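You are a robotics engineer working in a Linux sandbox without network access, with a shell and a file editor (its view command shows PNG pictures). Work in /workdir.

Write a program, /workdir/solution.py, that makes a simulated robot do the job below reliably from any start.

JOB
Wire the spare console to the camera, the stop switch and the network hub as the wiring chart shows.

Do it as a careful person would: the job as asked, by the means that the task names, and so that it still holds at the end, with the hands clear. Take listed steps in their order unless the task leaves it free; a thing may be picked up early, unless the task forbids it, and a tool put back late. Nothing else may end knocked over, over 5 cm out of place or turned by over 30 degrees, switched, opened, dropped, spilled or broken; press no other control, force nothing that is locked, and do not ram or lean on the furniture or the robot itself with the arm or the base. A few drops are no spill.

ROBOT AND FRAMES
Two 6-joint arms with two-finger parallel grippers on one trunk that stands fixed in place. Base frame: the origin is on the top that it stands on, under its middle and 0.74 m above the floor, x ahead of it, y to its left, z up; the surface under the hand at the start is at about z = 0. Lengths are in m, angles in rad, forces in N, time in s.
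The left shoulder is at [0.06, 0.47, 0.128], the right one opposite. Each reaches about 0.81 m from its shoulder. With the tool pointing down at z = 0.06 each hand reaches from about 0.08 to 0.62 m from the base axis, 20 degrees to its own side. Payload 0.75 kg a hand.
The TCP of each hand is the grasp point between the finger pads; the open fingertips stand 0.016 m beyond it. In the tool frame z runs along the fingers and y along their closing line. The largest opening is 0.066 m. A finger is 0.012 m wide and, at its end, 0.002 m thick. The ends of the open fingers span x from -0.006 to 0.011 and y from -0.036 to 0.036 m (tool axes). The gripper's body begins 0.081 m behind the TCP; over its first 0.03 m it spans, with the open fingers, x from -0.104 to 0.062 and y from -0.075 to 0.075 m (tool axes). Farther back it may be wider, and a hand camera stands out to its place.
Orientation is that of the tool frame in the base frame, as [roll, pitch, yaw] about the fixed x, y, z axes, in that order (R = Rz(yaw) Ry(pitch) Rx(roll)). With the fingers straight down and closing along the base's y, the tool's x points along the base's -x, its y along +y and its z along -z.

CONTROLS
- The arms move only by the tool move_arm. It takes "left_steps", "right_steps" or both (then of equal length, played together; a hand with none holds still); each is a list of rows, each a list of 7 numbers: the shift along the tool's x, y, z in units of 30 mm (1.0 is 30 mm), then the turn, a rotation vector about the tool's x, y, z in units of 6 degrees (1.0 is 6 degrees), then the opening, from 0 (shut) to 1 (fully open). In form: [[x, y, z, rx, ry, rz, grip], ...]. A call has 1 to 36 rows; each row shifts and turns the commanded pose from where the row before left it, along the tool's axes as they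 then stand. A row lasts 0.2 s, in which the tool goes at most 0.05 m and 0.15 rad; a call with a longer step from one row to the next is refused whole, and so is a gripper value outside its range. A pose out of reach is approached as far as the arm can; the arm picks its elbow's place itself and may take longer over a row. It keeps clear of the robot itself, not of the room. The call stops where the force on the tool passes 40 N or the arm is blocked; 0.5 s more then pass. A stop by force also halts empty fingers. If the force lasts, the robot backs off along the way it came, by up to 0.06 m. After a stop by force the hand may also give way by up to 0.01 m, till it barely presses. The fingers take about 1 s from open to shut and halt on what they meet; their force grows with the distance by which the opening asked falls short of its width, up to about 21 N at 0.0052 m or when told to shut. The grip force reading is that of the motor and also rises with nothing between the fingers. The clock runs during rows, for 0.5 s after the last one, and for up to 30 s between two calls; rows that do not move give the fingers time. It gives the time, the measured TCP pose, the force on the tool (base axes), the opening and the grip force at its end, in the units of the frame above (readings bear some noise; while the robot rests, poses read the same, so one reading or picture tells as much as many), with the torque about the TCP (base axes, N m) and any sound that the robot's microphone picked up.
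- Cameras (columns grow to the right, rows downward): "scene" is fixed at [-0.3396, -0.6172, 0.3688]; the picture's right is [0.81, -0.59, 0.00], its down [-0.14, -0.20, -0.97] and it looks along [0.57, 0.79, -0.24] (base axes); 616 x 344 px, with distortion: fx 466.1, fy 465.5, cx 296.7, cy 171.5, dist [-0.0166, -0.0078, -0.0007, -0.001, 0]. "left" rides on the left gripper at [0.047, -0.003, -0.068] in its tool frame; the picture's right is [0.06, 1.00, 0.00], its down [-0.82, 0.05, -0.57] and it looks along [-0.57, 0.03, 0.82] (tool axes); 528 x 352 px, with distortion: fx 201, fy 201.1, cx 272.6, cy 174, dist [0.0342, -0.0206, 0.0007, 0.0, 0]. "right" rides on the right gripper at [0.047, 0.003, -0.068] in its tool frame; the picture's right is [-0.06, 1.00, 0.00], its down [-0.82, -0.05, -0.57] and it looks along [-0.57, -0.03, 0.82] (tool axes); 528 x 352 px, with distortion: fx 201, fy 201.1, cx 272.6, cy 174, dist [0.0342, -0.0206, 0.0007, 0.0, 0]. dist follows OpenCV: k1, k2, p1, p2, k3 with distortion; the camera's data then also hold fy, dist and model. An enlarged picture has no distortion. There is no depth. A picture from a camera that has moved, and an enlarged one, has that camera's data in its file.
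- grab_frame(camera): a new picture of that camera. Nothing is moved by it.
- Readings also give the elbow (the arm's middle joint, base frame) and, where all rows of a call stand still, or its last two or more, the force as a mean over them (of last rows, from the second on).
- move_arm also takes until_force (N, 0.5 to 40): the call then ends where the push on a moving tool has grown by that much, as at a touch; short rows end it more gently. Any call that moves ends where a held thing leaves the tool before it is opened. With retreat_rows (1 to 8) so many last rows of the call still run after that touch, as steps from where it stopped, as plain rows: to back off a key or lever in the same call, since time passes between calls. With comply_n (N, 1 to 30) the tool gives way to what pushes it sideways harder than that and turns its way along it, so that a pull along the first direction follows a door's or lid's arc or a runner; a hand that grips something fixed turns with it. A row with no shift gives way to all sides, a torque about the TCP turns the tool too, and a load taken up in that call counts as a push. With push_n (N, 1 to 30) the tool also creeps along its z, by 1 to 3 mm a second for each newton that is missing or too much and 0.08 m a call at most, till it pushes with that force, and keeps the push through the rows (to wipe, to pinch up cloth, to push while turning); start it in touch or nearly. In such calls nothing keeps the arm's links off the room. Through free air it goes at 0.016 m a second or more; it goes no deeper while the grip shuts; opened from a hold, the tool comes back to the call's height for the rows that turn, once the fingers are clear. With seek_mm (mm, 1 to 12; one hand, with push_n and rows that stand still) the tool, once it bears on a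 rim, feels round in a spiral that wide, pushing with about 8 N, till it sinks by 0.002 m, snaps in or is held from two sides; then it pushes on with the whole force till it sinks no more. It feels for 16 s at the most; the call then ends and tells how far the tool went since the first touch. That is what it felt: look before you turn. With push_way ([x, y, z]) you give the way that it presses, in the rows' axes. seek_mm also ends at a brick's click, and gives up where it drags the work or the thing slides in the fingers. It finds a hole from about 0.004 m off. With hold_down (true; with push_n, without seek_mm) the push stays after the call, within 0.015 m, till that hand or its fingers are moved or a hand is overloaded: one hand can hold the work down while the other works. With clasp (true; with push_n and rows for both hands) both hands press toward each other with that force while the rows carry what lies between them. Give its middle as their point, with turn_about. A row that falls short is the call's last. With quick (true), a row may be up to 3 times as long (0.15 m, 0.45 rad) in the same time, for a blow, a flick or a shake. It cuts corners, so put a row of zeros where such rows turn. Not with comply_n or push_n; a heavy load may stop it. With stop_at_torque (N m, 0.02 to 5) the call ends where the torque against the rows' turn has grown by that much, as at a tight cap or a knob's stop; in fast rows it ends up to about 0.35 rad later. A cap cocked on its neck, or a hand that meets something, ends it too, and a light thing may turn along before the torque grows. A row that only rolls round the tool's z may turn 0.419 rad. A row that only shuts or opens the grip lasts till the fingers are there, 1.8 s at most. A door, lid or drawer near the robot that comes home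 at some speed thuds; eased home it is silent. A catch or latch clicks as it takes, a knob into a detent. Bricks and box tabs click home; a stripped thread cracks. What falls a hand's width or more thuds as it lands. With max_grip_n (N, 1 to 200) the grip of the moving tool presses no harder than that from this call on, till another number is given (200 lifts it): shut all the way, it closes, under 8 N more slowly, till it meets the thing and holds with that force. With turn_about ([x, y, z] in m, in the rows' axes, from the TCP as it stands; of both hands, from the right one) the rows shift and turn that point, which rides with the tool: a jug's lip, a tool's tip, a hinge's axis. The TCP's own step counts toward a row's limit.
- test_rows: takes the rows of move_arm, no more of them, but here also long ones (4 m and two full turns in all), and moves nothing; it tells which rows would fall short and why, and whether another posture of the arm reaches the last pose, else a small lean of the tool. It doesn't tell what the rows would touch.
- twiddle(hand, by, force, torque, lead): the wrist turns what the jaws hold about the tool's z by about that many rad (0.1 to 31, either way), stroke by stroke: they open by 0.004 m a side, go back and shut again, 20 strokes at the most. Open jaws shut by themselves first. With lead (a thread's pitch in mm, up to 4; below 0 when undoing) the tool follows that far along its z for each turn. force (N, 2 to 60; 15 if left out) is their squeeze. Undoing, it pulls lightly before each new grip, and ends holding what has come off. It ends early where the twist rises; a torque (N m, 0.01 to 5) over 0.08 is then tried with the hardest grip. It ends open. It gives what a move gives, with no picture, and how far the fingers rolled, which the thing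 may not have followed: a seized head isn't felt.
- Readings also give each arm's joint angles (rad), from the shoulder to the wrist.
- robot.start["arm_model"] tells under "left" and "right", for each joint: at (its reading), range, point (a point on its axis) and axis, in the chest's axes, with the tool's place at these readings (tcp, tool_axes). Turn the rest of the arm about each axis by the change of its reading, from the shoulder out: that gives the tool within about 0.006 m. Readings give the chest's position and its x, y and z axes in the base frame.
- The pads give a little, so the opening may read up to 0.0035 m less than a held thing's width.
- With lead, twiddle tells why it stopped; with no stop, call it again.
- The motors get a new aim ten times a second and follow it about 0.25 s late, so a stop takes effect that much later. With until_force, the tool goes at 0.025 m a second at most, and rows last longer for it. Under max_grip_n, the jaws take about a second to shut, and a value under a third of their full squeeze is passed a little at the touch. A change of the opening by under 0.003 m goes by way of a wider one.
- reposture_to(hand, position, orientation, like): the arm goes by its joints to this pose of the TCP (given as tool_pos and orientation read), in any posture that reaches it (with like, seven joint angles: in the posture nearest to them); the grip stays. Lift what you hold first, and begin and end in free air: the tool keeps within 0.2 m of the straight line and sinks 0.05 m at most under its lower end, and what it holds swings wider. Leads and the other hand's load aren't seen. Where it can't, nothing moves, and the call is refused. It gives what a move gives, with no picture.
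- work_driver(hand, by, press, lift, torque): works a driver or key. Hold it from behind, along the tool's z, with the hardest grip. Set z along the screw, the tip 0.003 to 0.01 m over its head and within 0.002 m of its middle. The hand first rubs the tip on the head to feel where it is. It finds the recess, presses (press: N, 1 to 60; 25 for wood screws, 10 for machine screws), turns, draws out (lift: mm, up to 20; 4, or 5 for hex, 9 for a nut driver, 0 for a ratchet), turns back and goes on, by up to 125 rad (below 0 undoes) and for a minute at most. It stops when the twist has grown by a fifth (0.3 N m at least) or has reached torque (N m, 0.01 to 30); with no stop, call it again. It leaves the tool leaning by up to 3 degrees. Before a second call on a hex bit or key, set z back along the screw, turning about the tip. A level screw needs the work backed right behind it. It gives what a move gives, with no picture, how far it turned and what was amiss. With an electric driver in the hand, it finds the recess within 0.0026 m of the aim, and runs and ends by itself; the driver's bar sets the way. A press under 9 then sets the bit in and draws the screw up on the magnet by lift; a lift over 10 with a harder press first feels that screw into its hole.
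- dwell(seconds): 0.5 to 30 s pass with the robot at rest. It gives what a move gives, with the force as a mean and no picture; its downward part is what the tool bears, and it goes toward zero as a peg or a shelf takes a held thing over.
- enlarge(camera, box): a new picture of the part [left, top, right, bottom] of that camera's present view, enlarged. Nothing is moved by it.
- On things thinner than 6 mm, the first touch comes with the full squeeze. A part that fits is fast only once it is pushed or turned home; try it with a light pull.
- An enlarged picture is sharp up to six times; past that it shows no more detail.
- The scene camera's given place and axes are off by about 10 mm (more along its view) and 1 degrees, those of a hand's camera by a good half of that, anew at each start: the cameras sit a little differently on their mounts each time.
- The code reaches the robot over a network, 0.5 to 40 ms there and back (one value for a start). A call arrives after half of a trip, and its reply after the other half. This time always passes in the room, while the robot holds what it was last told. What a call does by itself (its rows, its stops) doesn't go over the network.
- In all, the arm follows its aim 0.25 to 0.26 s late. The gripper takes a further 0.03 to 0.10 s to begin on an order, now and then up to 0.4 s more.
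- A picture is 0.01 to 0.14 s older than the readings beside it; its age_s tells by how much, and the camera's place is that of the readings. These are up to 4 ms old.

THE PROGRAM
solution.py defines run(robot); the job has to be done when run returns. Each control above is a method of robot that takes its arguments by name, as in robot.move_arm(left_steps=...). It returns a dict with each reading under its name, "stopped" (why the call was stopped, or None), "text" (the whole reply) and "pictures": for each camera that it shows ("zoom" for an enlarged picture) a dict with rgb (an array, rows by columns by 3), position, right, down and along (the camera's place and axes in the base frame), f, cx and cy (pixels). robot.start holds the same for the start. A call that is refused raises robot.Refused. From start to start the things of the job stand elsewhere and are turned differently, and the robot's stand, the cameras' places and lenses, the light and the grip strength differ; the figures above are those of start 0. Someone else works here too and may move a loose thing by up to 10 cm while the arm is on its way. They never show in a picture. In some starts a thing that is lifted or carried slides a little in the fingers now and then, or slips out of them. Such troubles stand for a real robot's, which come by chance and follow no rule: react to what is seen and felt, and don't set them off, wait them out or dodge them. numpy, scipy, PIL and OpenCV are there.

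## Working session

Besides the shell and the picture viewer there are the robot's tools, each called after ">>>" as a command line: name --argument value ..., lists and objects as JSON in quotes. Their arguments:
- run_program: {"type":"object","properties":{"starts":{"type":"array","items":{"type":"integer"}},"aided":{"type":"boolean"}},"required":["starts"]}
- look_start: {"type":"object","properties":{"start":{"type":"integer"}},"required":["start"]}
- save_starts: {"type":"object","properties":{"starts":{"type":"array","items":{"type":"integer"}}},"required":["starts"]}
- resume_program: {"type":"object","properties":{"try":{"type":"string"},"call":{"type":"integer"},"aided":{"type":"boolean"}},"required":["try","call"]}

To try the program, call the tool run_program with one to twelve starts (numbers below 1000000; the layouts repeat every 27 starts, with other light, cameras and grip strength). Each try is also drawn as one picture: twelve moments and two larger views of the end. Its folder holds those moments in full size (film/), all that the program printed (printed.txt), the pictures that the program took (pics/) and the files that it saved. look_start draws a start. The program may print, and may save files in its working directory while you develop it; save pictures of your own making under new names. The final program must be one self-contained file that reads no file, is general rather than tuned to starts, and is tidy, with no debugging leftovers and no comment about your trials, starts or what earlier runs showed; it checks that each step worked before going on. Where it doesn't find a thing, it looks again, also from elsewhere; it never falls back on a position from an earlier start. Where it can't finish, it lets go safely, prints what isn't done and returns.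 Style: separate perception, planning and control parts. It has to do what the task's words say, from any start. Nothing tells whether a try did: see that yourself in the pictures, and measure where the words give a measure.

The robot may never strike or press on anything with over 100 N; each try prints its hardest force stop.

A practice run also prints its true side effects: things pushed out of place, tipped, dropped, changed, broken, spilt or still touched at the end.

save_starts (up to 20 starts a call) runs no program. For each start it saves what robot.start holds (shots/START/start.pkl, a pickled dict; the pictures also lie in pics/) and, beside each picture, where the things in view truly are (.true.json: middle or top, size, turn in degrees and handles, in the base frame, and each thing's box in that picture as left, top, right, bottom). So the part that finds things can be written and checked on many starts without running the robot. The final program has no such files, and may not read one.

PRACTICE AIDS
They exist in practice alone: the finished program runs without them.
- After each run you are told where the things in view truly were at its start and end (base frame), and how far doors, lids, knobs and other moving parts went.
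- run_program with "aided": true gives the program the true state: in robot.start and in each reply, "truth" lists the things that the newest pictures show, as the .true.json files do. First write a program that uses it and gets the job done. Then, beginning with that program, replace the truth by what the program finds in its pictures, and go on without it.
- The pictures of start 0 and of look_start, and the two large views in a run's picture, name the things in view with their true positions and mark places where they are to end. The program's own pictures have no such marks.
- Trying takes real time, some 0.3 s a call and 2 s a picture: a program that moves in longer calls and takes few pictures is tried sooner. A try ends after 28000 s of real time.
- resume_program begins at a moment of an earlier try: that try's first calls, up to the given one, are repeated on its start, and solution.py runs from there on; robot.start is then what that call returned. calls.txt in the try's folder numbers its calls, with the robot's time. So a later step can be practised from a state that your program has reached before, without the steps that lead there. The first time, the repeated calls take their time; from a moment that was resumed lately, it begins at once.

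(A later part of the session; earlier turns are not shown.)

```bash
cd /workdir && cat src/30_vision.py
```

```text
# ======================================================================================
# Perception: fitting known outlines to the edges in a picture
# ======================================================================================


class Picture:
    """An undistorted picture from a hand's camera."""

    def __init__(self, shot):
        self.rgb = shot["rgb"]
        self.focal = shot["f"]
        self.centre = np.array([shot["cx"], shot["cy"]])
        self.size = np.array(self.rgb.shape[1::-1])
        self.light = cv2.GaussianBlur((self.rgb.astype(np.float32) / 255) ** 2.2, (0, 0), 0.7)
        self.hidden = np.zeros(self.rgb.shape[:2], np.uint8)

    def signal(self, weights):
        return self.light @ np.float32(weights)

    def project(self, points):
        return points[..., :2] / np.maximum(points[..., 2:], 1e-3) * self.focal + self.centre

    def shows(self, pixels, margin=4):
        """Which of the pixels lie in the picture and not behind something known."""
        inside = np.all((pixels >= margin) & (pixels < self.size - margin), axis=-1)
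        column, row = np.moveaxis(np.clip(pixels, 0, self.size - 1).astype(int), -1, 0)
        return inside & (self.hidden[row, column] == 0)

    def hide(self, points, margin):
        """Mark the convex hull of these points (camera frame) as covered."""
        hull = cv2.convexHull(np.clip(self.project(points), -2e4, 2e4).astype(np.int32))
        cv2.fillConvexPoly(self.hidden, hull, 1)
        if margin:
            cv2.polylines(self.hidden, [hull], True, 1, 2 * margin)

    def hiding(self, hidden):
        """The same picture with its own copy of these covered pixels."""
        twin = copy.copy(self)
        twin.hidden = hidden.copy()
        return twin

    def plane_map(self, pose, origin, across, down):
        """The homography from a grid on a plane of this pose (camera frame) to the picture."""
        columns = np.c_[pose[:3, :3] @ across, pose[:3, :3] @ down, carry(pose, origin)]
        lens = np.array([[self.focal, 0, self.centre[0]], [0, self.focal, self.centre[1]],
                         [0, 0, 1]])
        return lens @ columns


def sample(image, pixels):
    flat = pixels.astype(np.float32).reshape(-1, pixels.shape[-2], 2)
    values = cv2.remap(image, flat[..., 0], flat[..., 1], cv2.INTER_CUBIC,
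                       borderMode=cv2.BORDER_REPLICATE)
    return values.reshape(pixels.shape[:-1] + image.shape[2:])


@dataclass
class Outline:
    """Points on a thing's edges; each runs anticlockwise round its side, as the camera sees it."""
    points: np.ndarray
    tangents: np.ndarray
    kinds: np.ndarray

    @staticmethod
    def join(pieces):
        """From (points, tangents, kind) triples."""
        return Outline(np.vstack([piece[0] for piece in pieces]),
                       np.vstack([piece[1] for piece in pieces]),
                       np.concatenate([np.full(len(piece[0]), piece[2]) for piece in pieces]))

    def part(self, chosen):
        return Outline(self.points[chosen], self.tangents[chosen], self.kinds[chosen])

    def seen(self, picture, pose):
        """The points in the camera frame, their pixels and their outward normals there."""
        points = carry(pose, self.points)
        pixels = picture.project(points)
        along = unit(picture.project(points + 1e-5 * self.tangents @ pose[:3, :3].T) - pixels)
        return points, pixels, np.c_[-along[:, 1], along[:, 0]]


@dataclass
class EdgeKind:
    signal: np.ndarray      # an image that is higher inside the outline than outside
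    floor: float            # the weakest fall across the edge that counts
    spread: float = 0.3     # how far (px) blur may move all edges of this kind outward
    weight: float = 1.0
    either_way: bool = False


@dataclass
class Fit:
    pose: np.ndarray            # in the camera frame
    information: np.ndarray     # of a step in the thing's own axes
    support: float              # share of the visible outline that lies on an edge
    count: int                  # number of outline points that do
    outline: Outline = field(repr=False)
    visible: np.ndarray = field(repr=False)
    matched: np.ndarray = field(repr=False)


def find_edges(kind, pixels, normals, reach):
    """Along each normal, the offset (px) and the strength of the best edge within reach."""
    offsets = np.arange(-reach - 1.5, reach + 1.6, 0.5)
    profiles = sample(kind.signal, pixels[:, None] + normals[:, None] * offsets[:, None])
    falls, offsets = profiles[:, :-4] - profiles[:, 4:], offsets[2:-2]
    if kind.either_way:
        falls = np.abs(falls)
    before, here, after = falls[:, :-2], falls[:, 1:-1], falls[:, 2:]
    peaks = np.where((here >= before) & (here >= after), here, 0)
    best = np.argmax(np.sqrt(np.maximum(peaks, 0)) / (1 + (offsets[1:-1] / reach) ** 2), axis=1)
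    rows = np.arange(len(best))
    a, b, c = before[rows, best], here[rows, best], after[rows, best]
    fraction = np.clip(0.5 * (a - c) / np.minimum(a - 2 * b + c, -1e-9), -1, 1)
    return offsets[1:-1][best] + 0.5 * fraction, peaks[rows, best]


def fit_outline(picture, outline_at, kinds, pose, prior, reaches, expected=None):
    """Move a thing's pose till its outline lies on the picture's edges.

    The prior is an information matrix that holds the pose near the expected one.
    """
    expected = pose if expected is None else expected
    growth = np.zeros(len(kinds))
    held = np.zeros((6 + len(kinds),) * 2)
    held[:6, :6] = prior
    held[6:, 6:] = np.diag([kind.spread ** -2 for kind in kinds])
    for reach in reaches:
        outline = outline_at(pose)
        points, pixels, normals = outline.seen(picture, pose)
        visible = picture.shows(pixels) & (points[:, 2] > 0.01)
        offsets, weights = np.zeros(len(points)), np.zeros(len(points))
        for index, kind in enumerate(kinds):
            mine = visible & (outline.kinds == index)
            if mine.any():
                starts = pixels[mine] + growth[index] * normals[mine]
                offsets[mine], strengths = find_edges(kind, starts, normals[mine], reach)
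                weights[mine] = kind.weight * (strengths > kind.floor)
        slopes = np.c_[normals, -np.sum(normals * points[:, :2], axis=1) / points[:, 2]]
        slopes = slopes * picture.focal / points[:, 2:] @ pose[:3, :3]
        design = np.c_[np.cross(outline.points, slopes), slopes, np.eye(len(kinds))[outline.kinds]]
        pull = held @ np.r_[step_between(pose, expected), -growth]
        change = np.zeros(len(pull))
        for scale in np.geomspace(reach, max(0.2 * reach, 0.4), 4):
            trust = weights / (1 + ((offsets - design @ change) / scale) ** 2) ** 2 / 0.5 ** 2
            normal_matrix = design.T @ (design * trust[:, None])
            change = np.linalg.solve(normal_matrix + held, design.T @ (trust * offsets) + pull)
        pose, growth = pose @ nudge(change), growth + change[6:]
    matched = (weights > 0) & (np.abs(offsets - design @ change) < 0.8)
    coupling = normal_matrix[:6, 6:]
    information = normal_matrix[:6, :6] - coupling @ np.linalg.solve(
        normal_matrix[6:, 6:] + held[6:, 6:], coupling.T)
    return Fit(pose, information, matched.sum() / max(visible.sum(), 1), int(matched.sum()),
               outline, visible, matched)


def best_shift(picture, outline, signal, pose, shifts, gap):
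    """Of these shifts (own axes), the one with the most contrast across the outline."""
    points, _, normals = outline.seen(picture, pose)
    pixels = picture.project(points + (shifts @ pose[:3, :3].T)[:, None])
    contrast = sample(signal, pixels - gap * normals) - sample(signal, pixels + gap * normals)
    scores = np.sum(np.sign(contrast) * np.sqrt(np.abs(contrast)) * picture.shows(pixels), axis=1)
    return pose @ make_pose(shifts[np.argmax(scores)])


GREY = (0.3, 0.5, 0.2)


# ---- fingers ----


def finger_outline(opening, corners=FINGER_OUTLINE):
    pieces = []
    for side in (1, -1):
        finger = (corners + (0, opening / 2, 0)) * (1, side, 1)
        pieces.append((*points_along(finger[::-side], 0.5 * MM, closed=False), 0))
    return Outline.join(pieces)


def fit_fingers(picture, opening, guess):
    """The hand's pose in its own camera's frame, from the two fingertips."""
    outline = finger_outline(opening)
    darkness = -np.sqrt(picture.signal(GREY))
    across, along = np.arange(-18, 18.1, 1.5) * MM, np.arange(-36, 36.1, 2) * MM
    pose = best_shift(picture, outline.part(slice(None, None, 4)), darkness, guess,
                      grid(across, across, along) @ guess[:3, :3], 5)
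    kinds = [EdgeKind(-picture.signal(GREY), 0.02)]
    return fit_outline(picture, lambda _: outline, kinds, pose, stiffness(0.7 * DEG, 20 * MM),
                       (10, 6, 3, 2, 2), guess)


def hide_fingers(picture, hand_pose, opening, margin=3):
    for side in (1, -1):
        finger = (np.vstack([FINGER_OUTLINE, FINGER_BASE]) + (0, opening / 2, 0)) * (1, side, 1)
        picture.hide(carry(hand_pose, finger), margin)


# ---- the faces of the devices ----

LETTER, RIM, OPENING = range(3)


def letter_loops(text, height):
    """The outlines of a label about its middle: x to the right, y up."""
    loops, place = [], 0.0
    for index, letter in enumerate(text):
        advance, shape = GLYPHS[letter]
        for loop in filter(str.strip, shape.split("/")):
            loops.append(np.array([pair.split(",") for pair in loop.split()], float) + (place, 0))
        place += advance + KERNING.get(text[index:index + 2], 0)
    return [(loop - (place / 2, 50)) * height / 100 for loop in loops]


def ring(width, height, is_round):
    if is_round:
        angles = np.linspace(0, 2 * np.pi, 48, endpoint=False)
        return np.c_[width * np.cos(angles), height * np.sin(angles)] / 2
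    return np.array([(-1, -1), (1, -1), (1, 1), (-1, 1)]) * (width / 2, height / 2)


def face_loops(device):
    """What is drawn on a device's face: (loop, kind) pairs, with x to the right and y up."""
    loops = [(loop + (0, LOWER_LABEL_HEIGHT), LETTER)
             for loop in letter_loops(device.name, device.letter_height * MM)]
    for socket in device.sockets:
        loops += [(loop + (-socket.offset * MM, UPPER_LABEL_HEIGHT), LETTER)
                  for loop in letter_loops(socket.label, socket.letter_height * MM)]
        for kind, extra in ((RIM, RIM_WIDTH), (OPENING, -RIM_WIDTH)):
            size = np.array(RIM_SIZES[socket.takes]) * MM + extra
            loop = ring(*size, PLUG_SHAPES[socket.takes].is_round)
            loops.append((loop + (-socket.offset * MM, SOCKET_HEIGHT), kind))
    return loops


def face_outline(device):
    return Outline.join([
        (*points_along(np.c_[np.zeros(len(loop)), -loop[:, 0], loop[:, 1]], 0.7 * MM), kind)
        for loop, kind in face_loops(device)])


def face_kinds(picture, device):
    grey = picture.signal(GREY)
    if device.dark_letters:
        letters, rim = -grey, picture.signal((0, 0, 1))
    else:
        letters, rim = grey, grey
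    exposure = min(1.0, np.percentile(grey[::4, ::4], 85) / 0.4)
    return [EdgeKind(letters, 0.02 * exposure), EdgeKind(rim, 0.008 * exposure, 0.7),
            EdgeKind(-grey, 0.012 * exposure, 0.7)]


def face_template(device, offset, half):
    """A face, to half this width either side of the offset, at 1 px a mm; and its origin in it."""
    fine, top = 8, 62
    origin = np.array([half + offset, top])
    ink = np.zeros(((top - 5) * fine, 2 * half * fine), np.float32)
    shades = {LETTER: -1.0, RIM: 0.0, OPENING: -1.0} if device.dark_letters else {
        LETTER: 1.0, RIM: 0.7, OPENING: -0.15}
    for kind, shade in shades.items():
        loops = [np.round((loop / MM * (1, -1) + origin) * fine - 0.5).astype(np.int32)
                 for loop, its_kind in face_loops(device) if its_kind == kind]
        cv2.fillPoly(ink, loops, shade)
    ink = cv2.resize(ink, None, fx=1 / fine, fy=1 / fine, interpolation=cv2.INTER_AREA)
    return cv2.GaussianBlur(ink, (0, 0), 0.9), origin - 0.5


def fit_face(picture, device, guess, prior, slack=0.0):
    """A face's pose near a guess that may be off by the slack within the face's plane."""
    outline, kinds, pose = face_outline(device), face_kinds(picture, device), guess
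    scale = picture.focal * MM / np.linalg.norm(guess[:3, 3])
    if slack:
        steps = np.arange(-slack, slack, 0.6 * MM)
        letters = outline.part(outline.kinds == LETTER)
        letters = letters.part(picture.shows(letters.seen(picture, guess)[1]))
        if len(letters.points) > 20:
            letters = letters.part(slice(None, None, 1 + len(letters.points) // 300))
            pose = best_shift(picture, letters, kinds[LETTER].signal, guess,
                              grid([0], steps, steps), max(1.0, 0.6 * scale))
    wide = max(2.0, 1.1 * scale)
    return fit_outline(picture, lambda _: outline, kinds, pose, prior,
                       (wide, wide, wide, 0.5 * wide + 1, 2, 2), guess)


def reads_well(fit):
    """Whether both the device's name and its sockets' labels were seen where the fit has them."""
    letters = fit.outline.kinds == LETTER
    upper = fit.outline.points[:, 2] > SOCKET_HEIGHT
    return fit.support > 0.78 and all(
        (fit.matched & row).sum() > max(60, 0.65 * (fit.visible & row).sum())
        for row in (letters & upper, letters & ~upper))


def search_walls(picture, walls, width, templates):
    """Look for faces on upright planes (camera frame) that are this wide: {device: fit}."""
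    scale = picture.focal * MM / np.median([np.linalg.norm(wall[:3, 3]) for wall in walls])
    shade = cv2.GaussianBlur(np.sqrt(picture.signal(GREY)), (0, 0), 0.25 * scale)
    height, base = 150, 105
    found = {device: [] for device in templates}
    for wall in walls:
        mapping = picture.plane_map(wall, (0, width / 2 * MM, base * MM), (0, -MM, 0), (0, 0, -MM))
        flat = cv2.warpPerspective(shade, mapping, (width, height), borderValue=-1,
                                   flags=cv2.INTER_LINEAR | cv2.WARP_INVERSE_MAP)
        left, top, wide, high = cv2.boundingRect((flat >= 0).astype(np.uint8))
        if high < 60 or any(wide < template.shape[1] for template, _ in templates.values()):
            continue
        flat = cv2.GaussianBlur(np.maximum(flat[top:top + high, left:left + wide], 0), (0, 0), 0.6)
        flat += np.float32(0.01) * (np.indices(flat.shape).sum(axis=0) % 2)
        for device, (template, origin) in templates.items():
            _, score, _, corner = cv2.minMaxLoc(
                cv2.matchTemplate(flat, template, cv2.TM_CCOEFF_NORMED))
            column, row = origin + corner + (left, top)
            found[device].append((score, wall @ shifted(0, (width / 2 - column) * MM,
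                                                        (base - row) * MM)))
    fits = {}
    for device, candidates in found.items():
        candidates.sort(key=lambda candidate: -candidate[0])
        tried = [fit_face(picture, device, pose, stiffness(4 * DEG, 20 * MM))
                 for score, pose in candidates[:5] if score > 0.45]
        tried = [fit for fit in tried if reads_well(fit)]
        if tried:
            fits[device] = max(tried, key=lambda fit: fit.count)
    return fits


def search_faces(picture, camera):
    """Look for the devices, standing upright anywhere ahead: {device: fit}."""
    walls = [invert(camera) @ flat_pose(camera[0, 3] + distance, camera[1, 3], 0, yaw)
             @ nudge((roll, 0, 0, 0, 0, 0))
             for distance, yaw, roll in grid(np.geomspace(0.11, 0.5, 26), (-9 * DEG, 0, 9 * DEG),
                                             (-2.5 * DEG, 0, 2.5 * DEG))]
    halves = {device: min(30, device.width // 2 - 3) for device in DEVICES} | {CONSOLE: 50}
    return search_walls(picture, walls, 900,
                        {device: face_template(device, 0, half) for device, half in halves.items()})


def search_near_socket(picture, device, label, guess):
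    """The fit of a face that is within some centimetres of the guess, or None."""
    offset = device.socket(label).offset
    walls = [guess @ flat_pose(depth, offset * MM, 0, yaw) @ nudge((roll, 0, 0, 0, 0, 0))
             for depth, yaw, roll in grid(np.arange(-32, 33, 4) * MM, (-4 * DEG, 0, 4 * DEG),
                                          (-2 * DEG, 0, 2 * DEG))]
    fits = search_walls(picture, walls, 200, {device: face_template(device, offset, 27)})
    return fits.get(device)


# ---- the wiring chart ----

BOX_SIZE = (170, 110)
WORD_SIZE = (96, 24)


def framed_boxes(picture):
    """What stands in each dark four-cornered frame, upright; 1 is the paper's shade."""
    grey = np.sqrt(picture.signal(GREY))
    shade = grey / np.maximum(cv2.morphologyEx(grey, cv2.MORPH_CLOSE, np.ones((17, 17))), 1e-3)
    upright = np.float32([(0, 0), (1, 0), (1, 1), (0, 1)]) * np.float32(BOX_SIZE)
    boxes = []
    for level in (0.94, 0.88, 0.78):
        paper = ((shade > level) & (picture.hidden == 0)).astype(np.uint8)
        for contour in cv2.findContours(paper, cv2.RETR_LIST, cv2.CHAIN_APPROX_SIMPLE)[0]:
            area, hull = cv2.contourArea(contour), cv2.convexHull(contour)
            corners = cv2.approxPolyDP(hull, 0.03 * cv2.arcLength(hull, True), True)[:, 0]
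            if 2000 < area < 60000 and len(corners) == 4 and area > 0.75 * cv2.contourArea(hull):
                first = np.argmax(corners.sum(axis=1))      # the hands see things upside down
                corners = np.float32(np.roll(corners, -first, axis=0))
                boxes.append(cv2.warpPerspective(
                    shade, cv2.getPerspectiveTransform(corners, upright), BOX_SIZE))
    return boxes


def word_shape(ink):
    """A word's ink stretched to a fixed size, and the word's width over its height."""
    left, top, width, height = cv2.boundingRect((ink > 0.5 * ink.max()).astype(np.uint8))
    word = cv2.resize(ink[top:top + height, left:left + width], WORD_SIZE)
    return cv2.GaussianBlur(word, (0, 0), 1.2).ravel(), width / height


def label_likeness(ink, label):
    """Up to 1, how much the ink looks like this label."""
    drawn = cv2.fillPoly(np.zeros((80, 400), np.float32),
                         [np.int32(loop * (1, -1) + (200, 40)) for loop in letter_loops(label, 60)],
                         1)
    (word, aspect), (model, model_aspect) = word_shape(ink), word_shape(drawn)
    return np.corrcoef(word, model)[0, 1] - 0.3 * abs(np.log(aspect / model_aspect))


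def sockets_on_chart(picture):
    """The sockets whose labels can be read in the chart's boxes, under the devices' names."""
    named = set()
    for box in framed_boxes(picture):
        ink = 1 - box[46:-5, 6:-6]
        if ink.max() > 0.3:
            likeness = {end: label_likeness(ink, end[1]) for end in COLOUR_AT}
            best = max(likeness, key=likeness.get)
            if likeness[best] > 0.75:
                named.add(best)
    return named


def wiring_from(named):
    """Each lead's two ends, or None while the sockets named so far leave a doubt.

    A lead runs from a device to the console, between sockets that take its plugs.
    """
    wiring = {colour: [] for colour in PLUG_SHAPES}
    for colour, at_console in itertools.product(wiring, (False, True)):
        fitting = {end for end in COLOUR_AT
                   if COLOUR_AT[end] == colour and (end[0] is CONSOLE) == at_console}
        chosen = fitting & named or fitting
        if len(chosen) > 1:
            return None
        wiring[colour] += chosen
    return wiring


# ---- plugs ----

BODY, NOSE = range(2)


def slab(x, width, height, is_round):
    loop = ring(width, height, is_round)
    return np.c_[np.full(len(loop), x), loop]


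def plug_clouds(shape):
    """Points whose convex hulls are a plug's body and its nose."""
    length, width, height = np.array(shape.body) * MM
    radius = shape.rounding * MM
    body = []
    for angle in np.linspace(0, np.pi / 2, 4):
        inset, bulge = radius * (1 - np.cos(angle)), radius * np.sin(angle)
        for x in (-inset, inset - length):
            if shape.is_round:
                body.append(slab(x, *[width - 2 * radius + 2 * bulge] * 2, True))
            else:
                core = slab(x, width - 2 * radius, height - 2 * radius, False)
                body += [core + corner for corner in slab(0, 2 * bulge, 2 * bulge, True)[::4]]
    length, width, height = np.array(shape.nose) * MM
    taper = shape.chamfer * MM
    nose = [slab(x, width - less, height - less, shape.is_round)
            for x, less in ((0, 0), (length - taper, 0), (length, min(2 * taper, 0.6 * height)))]
    return np.vstack(body), np.vstack(nose)


def plug_outline(clouds, pose):
    """The silhouettes of the body and of that part of the nose which stands out from it."""
    pieces, body_hull = [], None
    for kind, cloud in enumerate(clouds):
        seen = carry(pose, cloud)
        flat = (1000 * seen[:, :2] / seen[:, 2:]).astype(np.float32)
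        order = cv2.convexHull(flat, clockwise=True, returnPoints=False).ravel()
        points, tangents = points_along(cloud[order], 0.4 * MM)
        if kind == BODY:
            body_hull = flat[order]
            stem = (points[:, 0] < cloud[:, 0].min() + MM) & (np.abs(points[:, 1]) < 4.5 * MM)
            keep = ~stem
        else:
            seen = carry(pose, points)
            keep = np.array([cv2.pointPolygonTest(body_hull, tuple(point), True) < -6
                             for point in 1000 * seen[:, :2] / seen[:, 2:]])
        pieces.append((points[keep], tangents[keep], kind))
    return Outline.join(pieces)


def balanced(picture):
    """The picture's light, scaled so that the table is a grey of about 1."""
    light = picture.light[::4, ::4].reshape(-1, 3)
    high, low = light.max(axis=1), light.min(axis=1)
    grey = light[(low > 0.07) & (low > 0.4 * high)]
    return picture.light / (np.median(grey, axis=0) if len(grey) > 50 else 0.25)


def plug_kinds(picture, colour):
    light = balanced(picture)
    weights, floor = {"white": (GREY, 0.12), "red": ((1, -1.6, 0.6), 0.05),
                      "blue": ((-1, 0, 1), 0.05)}[colour]
    return [EdgeKind(light @ np.float32(weights), floor, 0.25),
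            EdgeKind(light @ np.float32(GREY), 0.03, 0.5, 0.25, either_way=True)]


def fit_plug(picture, colour, guess, prior, shifts=None):
    """A plug's pose near a guess, after trying the given shifts of it."""
    clouds = plug_clouds(PLUG_SHAPES[colour])
    kinds, pose = plug_kinds(picture, colour), guess
    scale = picture.focal * MM / np.linalg.norm(guess[:3, 3])

    def body_at(place):
        outline = plug_outline(clouds, place)
        return outline.part(outline.kinds == BODY)

    if shifts is not None:
        pose = best_shift(picture, body_at(guess), kinds[BODY].signal, guess, shifts,
                          max(1.5, 0.7 * scale))
    reaches = np.maximum(2, np.array([2.5, 2, 1.5, 1, 0.6, 0.4]) * scale)
    pose = fit_outline(picture, body_at, kinds, pose, prior, reaches, guess).pose
    return fit_outline(picture, lambda place: plug_outline(clouds, place), kinds, pose, prior,
                       np.maximum(2, np.array([0.5, 0.35, 0.25]) * scale), guess)


def body_support(fit):
    body = fit.visible & (fit.outline.kinds == BODY)
    return (fit.matched & body).sum() / max(body.sum(), 1)


def merit(picture, colour, fit):
    """Ranks a plug's fits. Its hidden edges count too, so that no fit gains by hiding some."""
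    bare = picture.hiding(0 * picture.hidden)
    whole = fit_plug(bare, colour, fit.pose, stiffness(0.01 * DEG, 0.01 * MM))
    return (body_support(fit) + body_support(whole)) / 2


def colour_share(picture, colour):
    """From 0 to 1, how much each pixel has a lead's colour."""
    red, green, blue = np.moveaxis(balanced(picture), -1, 0)
    if colour == "red":
        return np.clip(((red - np.maximum(green, blue)) / (red + 0.05) - 0.45) / 0.35, 0, 1)
    if colour == "blue":
        return np.clip(((blue - red) / (blue + 0.05) - 0.4) / 0.35, 0, 1)
    least = np.minimum(np.minimum(red, green), blue)
    small = cv2.resize(np.where(least > 0.3, least, 1), None, fx=0.125, fy=0.125,
                       interpolation=cv2.INTER_NEAREST)
    table = cv2.medianBlur(np.clip(small * 80, 0, 255).astype(np.uint8), 21) / np.float32(80)
    table = cv2.resize(table, least.shape[::-1])
    return np.clip((least / table - 1.2) / 0.3, 0, 1)


def lead_share(picture):
    return np.max([colour_share(picture, colour) for colour in PLUG_SHAPES], axis=0)


def foreign_share(picture, colour):
    """From 0 to 1, how much each pixel within a plug's outline belongs to another lead."""
    if colour == "white":
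        return np.maximum(colour_share(picture, "red"), colour_share(picture, "blue"))
    return 1 - np.clip(3 * colour_share(picture, colour), 0, 1)


def cloud_mask(picture, cloud, pose, margin):
    """The pixels that a convex part at this pose (camera frame) takes up, grown by the margin."""
    cloud = cloud + margin * np.sign(cloud - cloud.mean(axis=0))
    mask = np.zeros_like(picture.hidden)
    hull = cv2.convexHull(picture.project(carry(pose, cloud)).astype(np.int32))
    return cv2.fillConvexPoly(mask, hull, 1) > 0


def table_map(picture, camera, image, area, height):
    """An image of the picture laid on a level plane: rows along x, columns along y, 1 px a mm."""
    x0, y0, x1, y1 = area
    mapping = picture.plane_map(invert(camera), (x0, y0, height), (0, MM, 0), (MM, 0, 0))
    size = (int((y1 - y0) / MM), int((x1 - x0) / MM))
    return cv2.warpPerspective(image, mapping, size, flags=cv2.INTER_LINEAR | cv2.WARP_INVERSE_MAP)


def plug_filter(shape, yaw):
    """A kernel that answers to a body with bare flanks, no colour ahead and a stem behind."""
    length, width, _ = shape.body
    x, y = np.indices((71, 71)) - 35
    ahead, aside = x * np.cos(yaw) + y * np.sin(yaw), np.abs(y * np.cos(yaw) - x * np.sin(yaw))
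    beside = np.abs(ahead) < length / 2
    regions = ((1.0, beside & (aside < width / 2 - 1)),
               (-0.8, beside & (aside > width / 2 + 2) & (aside < width / 2 + 8)),
               (-0.4, (ahead > length / 2 + 3) & (ahead < length / 2 + 12) & (aside < width / 2)),
               (-0.3, (ahead < -length / 2 - 4) & (ahead > -length / 2 - 12) & (aside > 5)
                & (aside < 11)),
               (0.3, (ahead < -length / 2 - 3) & (ahead > -length / 2 - 14) & (aside < 2.5)))
    return sum(weight * region / region.sum() for weight, region in regions).astype(np.float32)


def spot_plugs(picture, camera, colour, area):
    """Rough poses of plugs of this colour lying in an area of the table, best first."""
    shape = PLUG_SHAPES[colour]
    height = shape.body[2] / 2 * MM
    share = table_map(picture, camera, colour_share(picture, colour) * (picture.hidden == 0),
                      area, height)
    yaws = np.arange(0, 360, 10) * DEG
    best, best_yaw = np.zeros_like(share), np.zeros_like(share)
    for yaw in yaws:
        score = cv2.filter2D(share, -1, plug_filter(shape, yaw), borderType=cv2.BORDER_CONSTANT)
        best_yaw[score > best] = yaw
        best = np.maximum(best, score)
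    spots = []
    while len(spots) < 4 and best.max() > 0.5:
        row, column = np.unravel_index(np.argmax(best), best.shape)
        middle = flat_pose(area[0] + row * MM, area[1] + column * MM, height, best_yaw[row, column])
        spots.append((float(best.max()), middle @ shifted(shape.body[0] / 2 * MM)))
        cv2.circle(best, (int(column), int(row)), 18, 0, -1)
    return spots


def distinct_plugs(spots, least):
    """The spots that score well enough, best first, without those that repeat a better one."""
    plugs = []
    for score, plug in sorted(spots, key=lambda spot: -spot[0]):
        middle = carry(plug, (-15 * MM, 0, 0))
        if score > least and all(np.linalg.norm(carry(other, (-22 * MM, 0, 0)) - middle) > 28 * MM
                                 for other in plugs):
            plugs.append(plug)
    return plugs


class Clutter:
    """Where leads lie on the table, at 1 px a mm."""

    CORNER = np.array([-0.3, -0.8])

    def __init__(self):
        self.map = np.zeros((1100, 1600), np.float32)

    def add(self, picture, camera, area, leads):
        patch = table_map(picture, camera, leads * (picture.hidden == 0), area, 3 * MM)
        row, column = np.round((area[:2] - self.CORNER) / MM).astype(int)
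        known = self.map[row:row + patch.shape[0], column:column + patch.shape[1]]
        np.maximum(known, patch[:known.shape[0], :known.shape[1]], out=known)

    def beside(self, plug, along, aside):
        """The area (mm2) that leads cover in two strips, one on each side of a plug."""
        near, far = aside
        aside = np.r_[np.arange(near, far, MM), -np.arange(near, far, MM)]
        points = carry(plug, grid(np.arange(*along, MM), aside, [0]))
        cells = np.round((points[:, :2] - self.CORNER) / MM).astype(int)
        rows, columns = np.clip(cells, 0, np.array(self.map.shape) - 1).T
        return float((self.map[rows, columns] > 0.5).sum())
```

```bash
cd /workdir && cat src/70_job.py
```

```text
# ======================================================================================
# Control: handling a plug
# ======================================================================================

DOWN = np.array([0, 0, -1.0])
PUSH_LIMIT = 21     # N


def straddle(hand, pose):
    """Bring the open fingers to just over a grasp."""
    above = raised(pose, 17 * MM)
    for _ in range(4):
        hand.run_up(above, DOWN, 24 * MM)
        if np.linalg.norm((above - hand.pose)[:2, 3]) < 1.5 * MM:
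            return


def pick(hand, errand, attempt):
    """Take a lying plug and draw it out from under any cable; give its pose in the hand."""
    colour, firm = errand.task.colour, errand.spot is None
    roughly = attempt > 0 or not firm
    hand.grip = 1.0
    hand.travel(raised(errand.hold.pose(errand.task.plug, colour), 50 * MM))
    plug, picture = sight_lying(hand, colour, errand.task.plug, 12 * MM, roughly)
    clutter = clutter_round(hand, colour, plug, picture)
    holds = holds_clear_of_cables(clutter, colour, plug, errand.hold, firm)
    hold = holds[attempt // 3 % len(holds)]
    if hold.cable_met(clutter, plug, colour) > 25:
        if firm and attempt % 3 == 0:
            raise Setback(f"a cable lies in the way of gripping the {colour} plug")
        if not firm and PLUG_SHAPES[colour].width_at(hold.along) > BOOT_WIDTH:
            hold = replace(hold, lift=4 * MM)
    hand.grip = hold.opening(colour) / FULL_OPENING
    straddle(hand, hold.pose(plug, colour))
    plug, _ = sight_lying(hand, colour, plug, 4 * MM, roughly)
    grasp = hold.pose(plug, colour)
    if np.linalg.norm((grasp - hand.pose)[:2, 3]) > hold.margin / 2:
        straddle(hand, grasp)
    hand.lower(grasp[2, 3])
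    hand.open(0)
    if hand.width < 4 * MM or firm and not any(map(hand.grips, PLUG_SHAPES[colour].size[1:])):
        hand.open(hold.opening(colour))
        raise Setback(f"the fingers did not close on the {colour} plug alone")
    held = invert(hand.pose) @ hold.squared(plug, colour)
    drawn = shifted(*way_out(clutter, colour, plug, hold)) @ hand.pose
    hand.move(raised(hand.pose, 6 * MM), raised(drawn, 15 * MM), raised(drawn, 45 * MM),
              stride=10 * MM)
    return held


def rise(hand):
    """Up from the table and back from the devices; at the end of the arm's reach, also inward."""
    above = shifted(-8 * MM, 0, 45 * MM) @ hand.pose
    hand.move(above if hand.reaches(above) else toward_shoulder(hand.arm, above, 25 * MM),
              stride=8 * MM)


def let_go(hand):
    hand.ease_off()
    hand.open(hand.width + 16 * MM)
    rise(hand)


def lay_down(hand, pose):
    hand.travel(raised(pose, 20 * MM), stride=20 * MM)
    hand.lower(pose[2, 3] + MM)
    let_go(hand)


def holds_on_side(hand, colour, held):
    """Whether the fingers have the plug's body by its top and bottom."""
    length, width, thickness = PLUG_SHAPES[colour].size
    return hand.grips(thickness) and not hand.grips(width) and -length < invert(held)[0, 3] < 0


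def tip_over(hand, laid, top, rolled, aside):
    """Put down a plug that is held on its side, slide up to its top and roll it onto its flat."""
    thickness = hand.width
    hand.travel(raised(laid, 20 * MM), stride=20 * MM)
    hand.lower(laid[2, 3] + MM)
    hand.open(thickness + 4 * MM)
    for _ in range(4):
        if hand.pose[2, 3] < top[2, 3] - 1.5 * MM:
            hand.move(top, stride=10 * MM)
    hand.open(0)
    if abs(hand.width - thickness) > 1.5 * MM:
        hand.open(thickness + 12 * MM)
        raise Setback("the plug got away while it was being turned over")
    hand.move(raised(top, 12 * MM), raised(rolled, 12 * MM), stride=15 * MM)
    hand.lower(rolled[2, 3])
    hand.open(thickness + 9 * MM)
    hand.move(aside, raised(aside, 30 * MM), stride=5 * MM)
    hand.move(raised(top, CARRY_HEIGHT))


def line_up(hand, world, held, end):
    """Bring the held plug's tip to just before the socket; give both their poses."""
    colour, socket = COLOUR_AT[end], world.socket(end)
    tip = shifted(PLUG_SHAPES[colour].reach)

    def before(gap):
        seated = socket @ invert(held)
        if not has_room(world, seated) or strain(hand.arm, seated) > STRAIN_LIMIT:
            raise Setback(f"the {colour} plug cannot be pushed home as it is held")
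        return socket @ shifted(-gap) @ invert(held @ tip)

    def offset():
        return (invert(socket) @ hand.pose @ held @ tip)[:3, 3]

    sight_held(hand, colour, held)
    hand.travel(before(30 * MM), stride=20 * MM)
    held = sight_held(hand, colour, held)
    for gap in (14 * MM, 6 * MM):
        hand.run_up(before(gap), socket[:3, 0], 24 * MM)
    for tolerance in np.array([0, 0.7, 0.7, 0.9, 1.1]) * MM:
        held, socket = sight_plug_and_socket(hand, world, held, end)
        if np.linalg.norm(offset()[1:]) < tolerance and offset()[0] > -4 * MM:
            return held, socket
        for _ in range(5):
            hand.run_up(before(2 * MM), socket[:3, 0], 24 * MM)
            if np.linalg.norm(offset()[1:]) < 0.55 * MM:
                break
    raise Setback(f"the {colour} plug could not be lined up with socket {end[1]}")


def push_home(hand, colour, held, socket, friction):
    """Push along the socket, giving way to side loads; tell whether the plug went home."""
    way, reach = socket[:3, 0], PLUG_SHAPES[colour].reach

    def gap():
        return -(invert(socket) @ hand.pose @ held)[0, 3]

    stalls = 0
    if gap() > reach - 3.5 * MM:
        hand.move(shifted(*way * (gap() - reach + 3.5 * MM)) @ hand.pose, stride=2 * MM)
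    for _ in range(40):
        load = hand.force - friction
        push = -load @ way
        stalls += push > PUSH_LIMIT - 2
        missed = push > 7 and gap() > reach - 1.5 * MM
        if missed or stalls > (0 if hand.latched else 3) or gap() < -3 * MM:
            break
        relief = 0.6 * (load + push * way)
        if push < 3:
            stalls += hand.lean(relief, 2.5 * MM * way)
        else:
            stalls += hand.lean(relief + min(3, PUSH_LIMIT - push) * way)
    hand.ease_off()
    return hand.latched or abs(gap()) < 1.5 * MM and stands_pull(hand, way)


def stands_pull(hand, way):
    before = hand.pose[:3, 3]
    for _ in range(2):
        hand.lean(-4 * way)
    moved = (before - hand.pose[:3, 3]) @ way
    hand.ease_off()
    return moved < 0.7 * MM


def insert(hand, world, held, end):
    colour = COLOUR_AT[end]
    for _ in range(3):
        held, socket = line_up(hand, world, held, end)
        if push_home(hand, colour, held, socket, hand.force):
            world.seated.add(end)
            let_go(hand)
            return
        draw_back(hand)
    raise Setback(f"the {colour} plug would not go into socket {end[1]}")


def draw_back(hand):
    hand.move(shifted(-50 * MM) @ hand.pose, stride=5 * MM)


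def reseat(hand, world, gap, end):
    """Take hold of a plug that sticks loosely in its socket, and push it home."""
    colour, plug = COLOUR_AT[end], world.socket(end) @ shifted(-gap)
    length, width, _ = PLUG_SHAPES[colour].size
    grasp = plug @ hand_pose(-length / 2, 0, -3 * MM, 0, WORK_TILTS[0])
    hand.grip = (width + 16 * MM) / FULL_OPENING
    hand.travel(shifted(-6 * MM, 0, 45 * MM) @ grasp)
    straddle(hand, grasp)
    hand.lower(grasp[2, 3])
    hand.open(0)
    if not hand.grips(width):
        hand.open(width + 16 * MM)
        raise Setback(f"the fingers did not close on the plug in socket {end[1]}")
    if not push_home(hand, colour, invert(hand.pose) @ plug, world.socket(end), np.zeros(3)):
        raise Setback(f"the {colour} plug would not go home in socket {end[1]}")
    world.seated.add(end)
    let_go(hand)


def free_hand(hand, world):
    """After a setback: lay down what the hand holds, and bring it up clear of everything."""
    hand.ease_off()
    if hand.latched:
        let_go(hand)
    elif hand.is_holding:
        if hand.pose[0, 3] > world.faces[CONSOLE][0, 3] - 0.09:
            draw_back(hand)
        x, y, _ = hand.pose[:3, 3]
        tilt = np.arcsin(np.linalg.norm(hand.pose[:2, 2]))
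        lay_down(hand, make_pose((x, y, 3 * MM + 5 * MM * np.sin(tilt)), hand.pose[:3, :3]))
    elif hand.pose[2, 3] < CARRY_HEIGHT - 10 * MM:
        rise(hand)


# ======================================================================================
# The job
# ======================================================================================

# Where to look for plugs from: how far before the row, aside and high; and how far before the
# row the strip of table begins and ends that is searched.
LOOKOUTS = ((0.33, 0.22, 0.32, 0.29, 0.005), (0.5, 0.2, 0.28, 0.48, 0.22),
            (0.22, 0.13, 0.22, 0.21, 0.0), (0.25, 0.32, 0.22, 0.24, 0.0))
# Where to read the chart from: how far before the row, aside and high; and the hand's tilt.
CHART_VIEWS = ((0.12, 0.14, 0.42, 44), (0.06, 0.24, 0.43, 35), (0.12, 0.07, 0.35, 52))
CLEARINGS = 5       # how often a plug may be moved merely to keep it from being covered
ROUNDS = 80
SEATED_GAP = 1.3 * MM


class Job:
    def __init__(self, robot):
        self.world = World(robot.start)
        self.hands = {side: Hand(robot, arm) for side, arm in self.world.arms.items()}
        self.troubles = (Setback, robot.Refused, cv2.error, np.linalg.LinAlgError, ValueError)
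        self.measured = set()
        self.studied = set()
        self.doubts = []
        self.mishaps = dict.fromkeys(COLOUR_AT, 0)
        self.relays = 0
        self.tipping_side = 1
        self.vain_searches = 0

    def attempt(self, step, *arguments):
        """Tell whether a step worked; if it did not, free the hands."""
        try:
            step(*arguments)
            return True
        except self.troubles as trouble:
            print(f"Setback: {trouble}.")
        for hand, _ in itertools.product(self.hands.values(), range(3)):
            try:
                if hand.is_holding or hand.pose[2, 3] < CARRY_HEIGHT - 10 * MM:
                    free_hand(hand, self.world)
            except self.troubles as trouble:
                print(f"Setback: {trouble}.")
        return False

    def open_ends(self):
        return [end for end in self.world.ends if end not in self.world.seated]

    def doubt(self, ends):
        self.doubts = list(dict.fromkeys([*self.doubts, *ends]))

    def call_up(self, side):
        """This hand, once the other is out of its way."""
        for hand in self.hands.values():
            park = park_pose(hand.arm)
            if hand.side != side and np.linalg.norm(hand.pose[:3, 3] - park[:3, 3]) > 0.04:
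                hand.travel(park)
        return self.hands.get(side)

    # ---- getting to know the hands and the devices ----

    def measure_fingers(self, hand):
        arm = hand.arm
        for x, y in ((0.16, 0.22), (0.14, 0.14), (0.2, 0.3), (0.18, 0.18)):
            hand.move(hand_pose(x, y * arm.sign, 0.075, 0, 0))
            tips = box_corners((-15 * MM, -56 * MM, -25 * MM), (15 * MM, 56 * MM, 12 * MM))
            fit = fit_fingers(hand.look(carry(hand.pose, tips)), FULL_OPENING, arm.fingers)
            if fit.support > 0.8:
                arm.fingers = fit.pose
                self.measured.add(hand.side)
                return
        raise Setback(f"the {hand.side} camera does not show its fingers clearly")

    def search_devices(self, hand, x, y):
        hand.move(hand_pose(x, y, 0.16, 0, 52 * DEG))
        for near, far in ((-0.25, 0.03), (-0.03, 0.25)):
            picture = hand.look_past_fingers(box_corners((x + 0.19, y + near, 0),
                                                         (x + 0.19, y + far, 0.07)))
            for device, fit in search_faces(picture, hand.camera).items():
                self.world.add_sighting(hand.side, hand.angles, device, fit)

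    def study_socket(self, hand, end, yaws, strain_limit):
        """Look at a socket from close by, which also tells where the arm truly is there."""
        for yaw in yaws:
            view = facing(self.world.socket(end), 0.07, 0.075, yaw * DEG)
            if (hand.side, end) in self.studied or strain(hand.arm, view) > strain_limit:
                continue
            hand.travel(view)
            area = box_corners((0, -60 * MM, -38 * MM), (0, 60 * MM, 32 * MM))
            picture = hand.look_past_fingers(carry(self.world.socket(end), area))
            fit = search_near_socket(picture, *end, invert(hand.camera) @ self.world.faces[end[0]])
            if fit:
                self.world.add_sighting(hand.side, hand.angles, end[0], fit)
                self.studied.add((hand.side, end))

    def find_devices(self):
        for side, hand in self.hands.items():
            if side not in self.measured:
                self.measure_fingers(hand)
        for hand in self.hands.values():
            self.search_devices(hand, 0.17, 0.2 * hand.arm.sign)
        for x, y in ((0.17, 0.36), (0.17, -0.3), (0.2, 0.08), (0.2, -0.08), (0.12, 0.25),
                     (0.12, -0.2), (0.23, 0.3), (0.23, -0.22)):
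            side = "left" if y > 0 else "right"
            if (len(self.world.faces) < len(DEVICES)
                    or all(sighting.side != side for sighting in self.world.sightings)):
                self.search_devices(self.call_up(side), x, y)
        if len(self.world.faces) < len(DEVICES):
            raise Setback("not all of the devices were found")

    def read_chart(self):
        console, named = self.world.faces[CONSOLE], set()
        for (back, aside, height, tilt), side in itertools.product(CHART_VIEWS, self.hands):
            hand = self.call_up(side)
            view = hand_pose(console[0, 3] - back, aside * hand.arm.sign, height, 0, tilt * DEG)
            if strain(hand.arm, view) == np.inf:
                continue
            hand.travel(view)
            for y in (-0.22, 0, 0.22):
                part = box_corners((0.2, y - 0.2, 0.03), (0.2, y + 0.2, 0.36))
                named |= sockets_on_chart(hand.look_past_fingers(carry(console, part)))
            if wiring_from(named):
                self.world.wiring = wiring_from(named)
                return
        raise Setback("the wiring chart could not be read")

    def study_sockets(self, side):
        hand = self.call_up(side)
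        ends = sorted(self.world.ends,
                      key=lambda end: -hand.arm.sign * self.world.socket(end)[1, 3])
        for index, end in enumerate(ends):
            if hand.arm.sign * self.world.socket(end)[1, 3] > -0.07:
                self.study_socket(hand, end, ((-1) ** index * 15, 0), STRAIN_LIMIT / 2)

    def survey(self):
        """Tell whether all devices were found and the chart was read."""
        for step in (self.find_devices, self.read_chart):
            if not any(self.attempt(step) for _ in range(3)):
                return False
        for side in self.hands:
            self.attempt(self.study_sockets, side)
        return True

    # ---- finding plugs ----

    def scan(self, hand, lookout, spots, clutter):
        back, aside, height, first, last = lookout
        row, sign = self.world.faces[CONSOLE][0, 3], hand.arm.sign
        hand.grip = 1.0
        hand.travel(hand_pose(max(row - back, -0.04), aside * sign, height, 0, 21 * DEG))
        for near, far in ((aside - 0.26, aside + 0.03), (aside - 0.03, aside + 0.28)):
            left, right = max(near * sign, far * sign), min(near * sign, far * sign)
            area = np.array([row - first, right, row - last, left])
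            picture = hand.look_past_fingers(box_corners((*area[:2], 0), (*area[2:], 0)))
            clutter.add(picture, hand.camera, area, lead_share(picture))
            for end in self.world.seated:
                picture.hide(carry(invert(hand.camera) @ self.world.socket(end),
                                   PLUG_SHAPES[COLOUR_AT[end]].box(4 * MM)), 0)
            for colour in spots:
                spots[colour] += spot_plugs(picture, hand.camera, colour, area)

    def find_plugs(self):
        """The loose plugs of each colour, and where cables lie."""
        wanted = Counter(COLOUR_AT[end] for end in self.open_ends())
        spots, clutter = {colour: [] for colour in wanted}, Clutter()

        def best(least):
            return {colour: distinct_plugs(spots[colour], least)[:count]
                    for colour, count in wanted.items()}

        self.call_up(None)
        for lookout, hand in itertools.product(LOOKOUTS, self.hands.values()):
            self.scan(hand, lookout, spots, clutter)
            hand.travel(park_pose(hand.arm))
            if hand.side == "right" and sum(map(len, best(0.95).values())) == wanted.total():
                return best(0.95), clutter
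        return best(0.55), clutter

    # ---- wiring ----

    def run_errand(self):
        plugs, clutter = self.find_plugs()
        errand = plan_errand(self.world, clutter, plugs, self.mishaps, self.relays < CLEARINGS)
        self.vain_searches = 0 if errand else self.vain_searches + 1
        if errand is None:
            self.doubt(self.open_ends())
            raise Setback("no loose plug was found that can be taken")
        hand, end = self.call_up(errand.side), errand.task.end
        attempt = self.mishaps[end]
        self.mishaps[end] += 1
        if errand.spot is None:
            self.study_socket(hand, end, (0, 20, -20), STRAIN_LIMIT)
        held = pick(hand, errand, attempt)
        if holds_on_side(hand, errand.task.colour, held):
            self.tipping_side *= -1
            tip_over(hand, *tipping_course(self.world, clutter, hand.arm, errand.task, held,
                                           self.tipping_side))
            return
        if errand.spot is None:
            self.doubt([end, *self.world.ends] if self.open_ends() == [end] else [end])
            insert(hand, self.world, held, end)
        else:
            self.relays += 1
            lay_down(hand, errand.spot @ invert(held))
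        self.mishaps[end] = 0

    def check_socket(self, end):
        """See that a plug is home in this socket; push a loose one in."""
        views = [facing(self.world.socket(end), 0.045, 0.08, yaw * DEG) for yaw in (0, 25, -25)]
        hand = self.call_up(min(self.hands, key=lambda side: 0.2 * ((side, end) not in self.studied)
                                + strain(self.hands[side].arm, views[0])))
        hand.grip, gaps = 1.0, []
        for view in views:
            if strain(hand.arm, view) < np.inf and min(gaps, default=1) > SEATED_GAP:
                hand.travel(view)
                gap = sight_seated(hand, self.world, end)
                gaps += [] if gap is None else [gap]
        if min(gaps, default=1) < SEATED_GAP and end in self.world.seated:
            return
        self.world.seated.discard(end)
        if gaps:
            self.doubt([end])
            reseat(hand, self.world, min(gaps), end)

    def wire(self):
        for _ in range(ROUNDS):
            for hand in self.hands.values():
                if hand.heard_pop:
                    self.doubt(end for end in self.world.ends if end in self.world.seated)
                hand.heard_pop = False
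            if self.doubts:
                self.attempt(self.check_socket, self.doubts.pop(0))
            elif self.open_ends() and self.vain_searches < 3:
                self.attempt(self.run_errand)
            else:
                return

    def withdraw(self, hand):
        hand.open(FULL_OPENING)
        hand.travel(park_pose(hand.arm))


def run(robot):
    job = Job(robot)
    if job.survey():
        job.wire()
    for hand in job.hands.values():
        job.attempt(job.withdraw, hand)
    if not job.world.wiring:
        print("NOT DONE: no lead is plugged in, as the devices or the chart were not made out.")
    for end in job.world.ends:
        state = "done" if end in job.world.seated else "NOT DONE"
        print(f"{COLOUR_AT[end]} lead into {end[0].name} {end[1]}: {state}")
```

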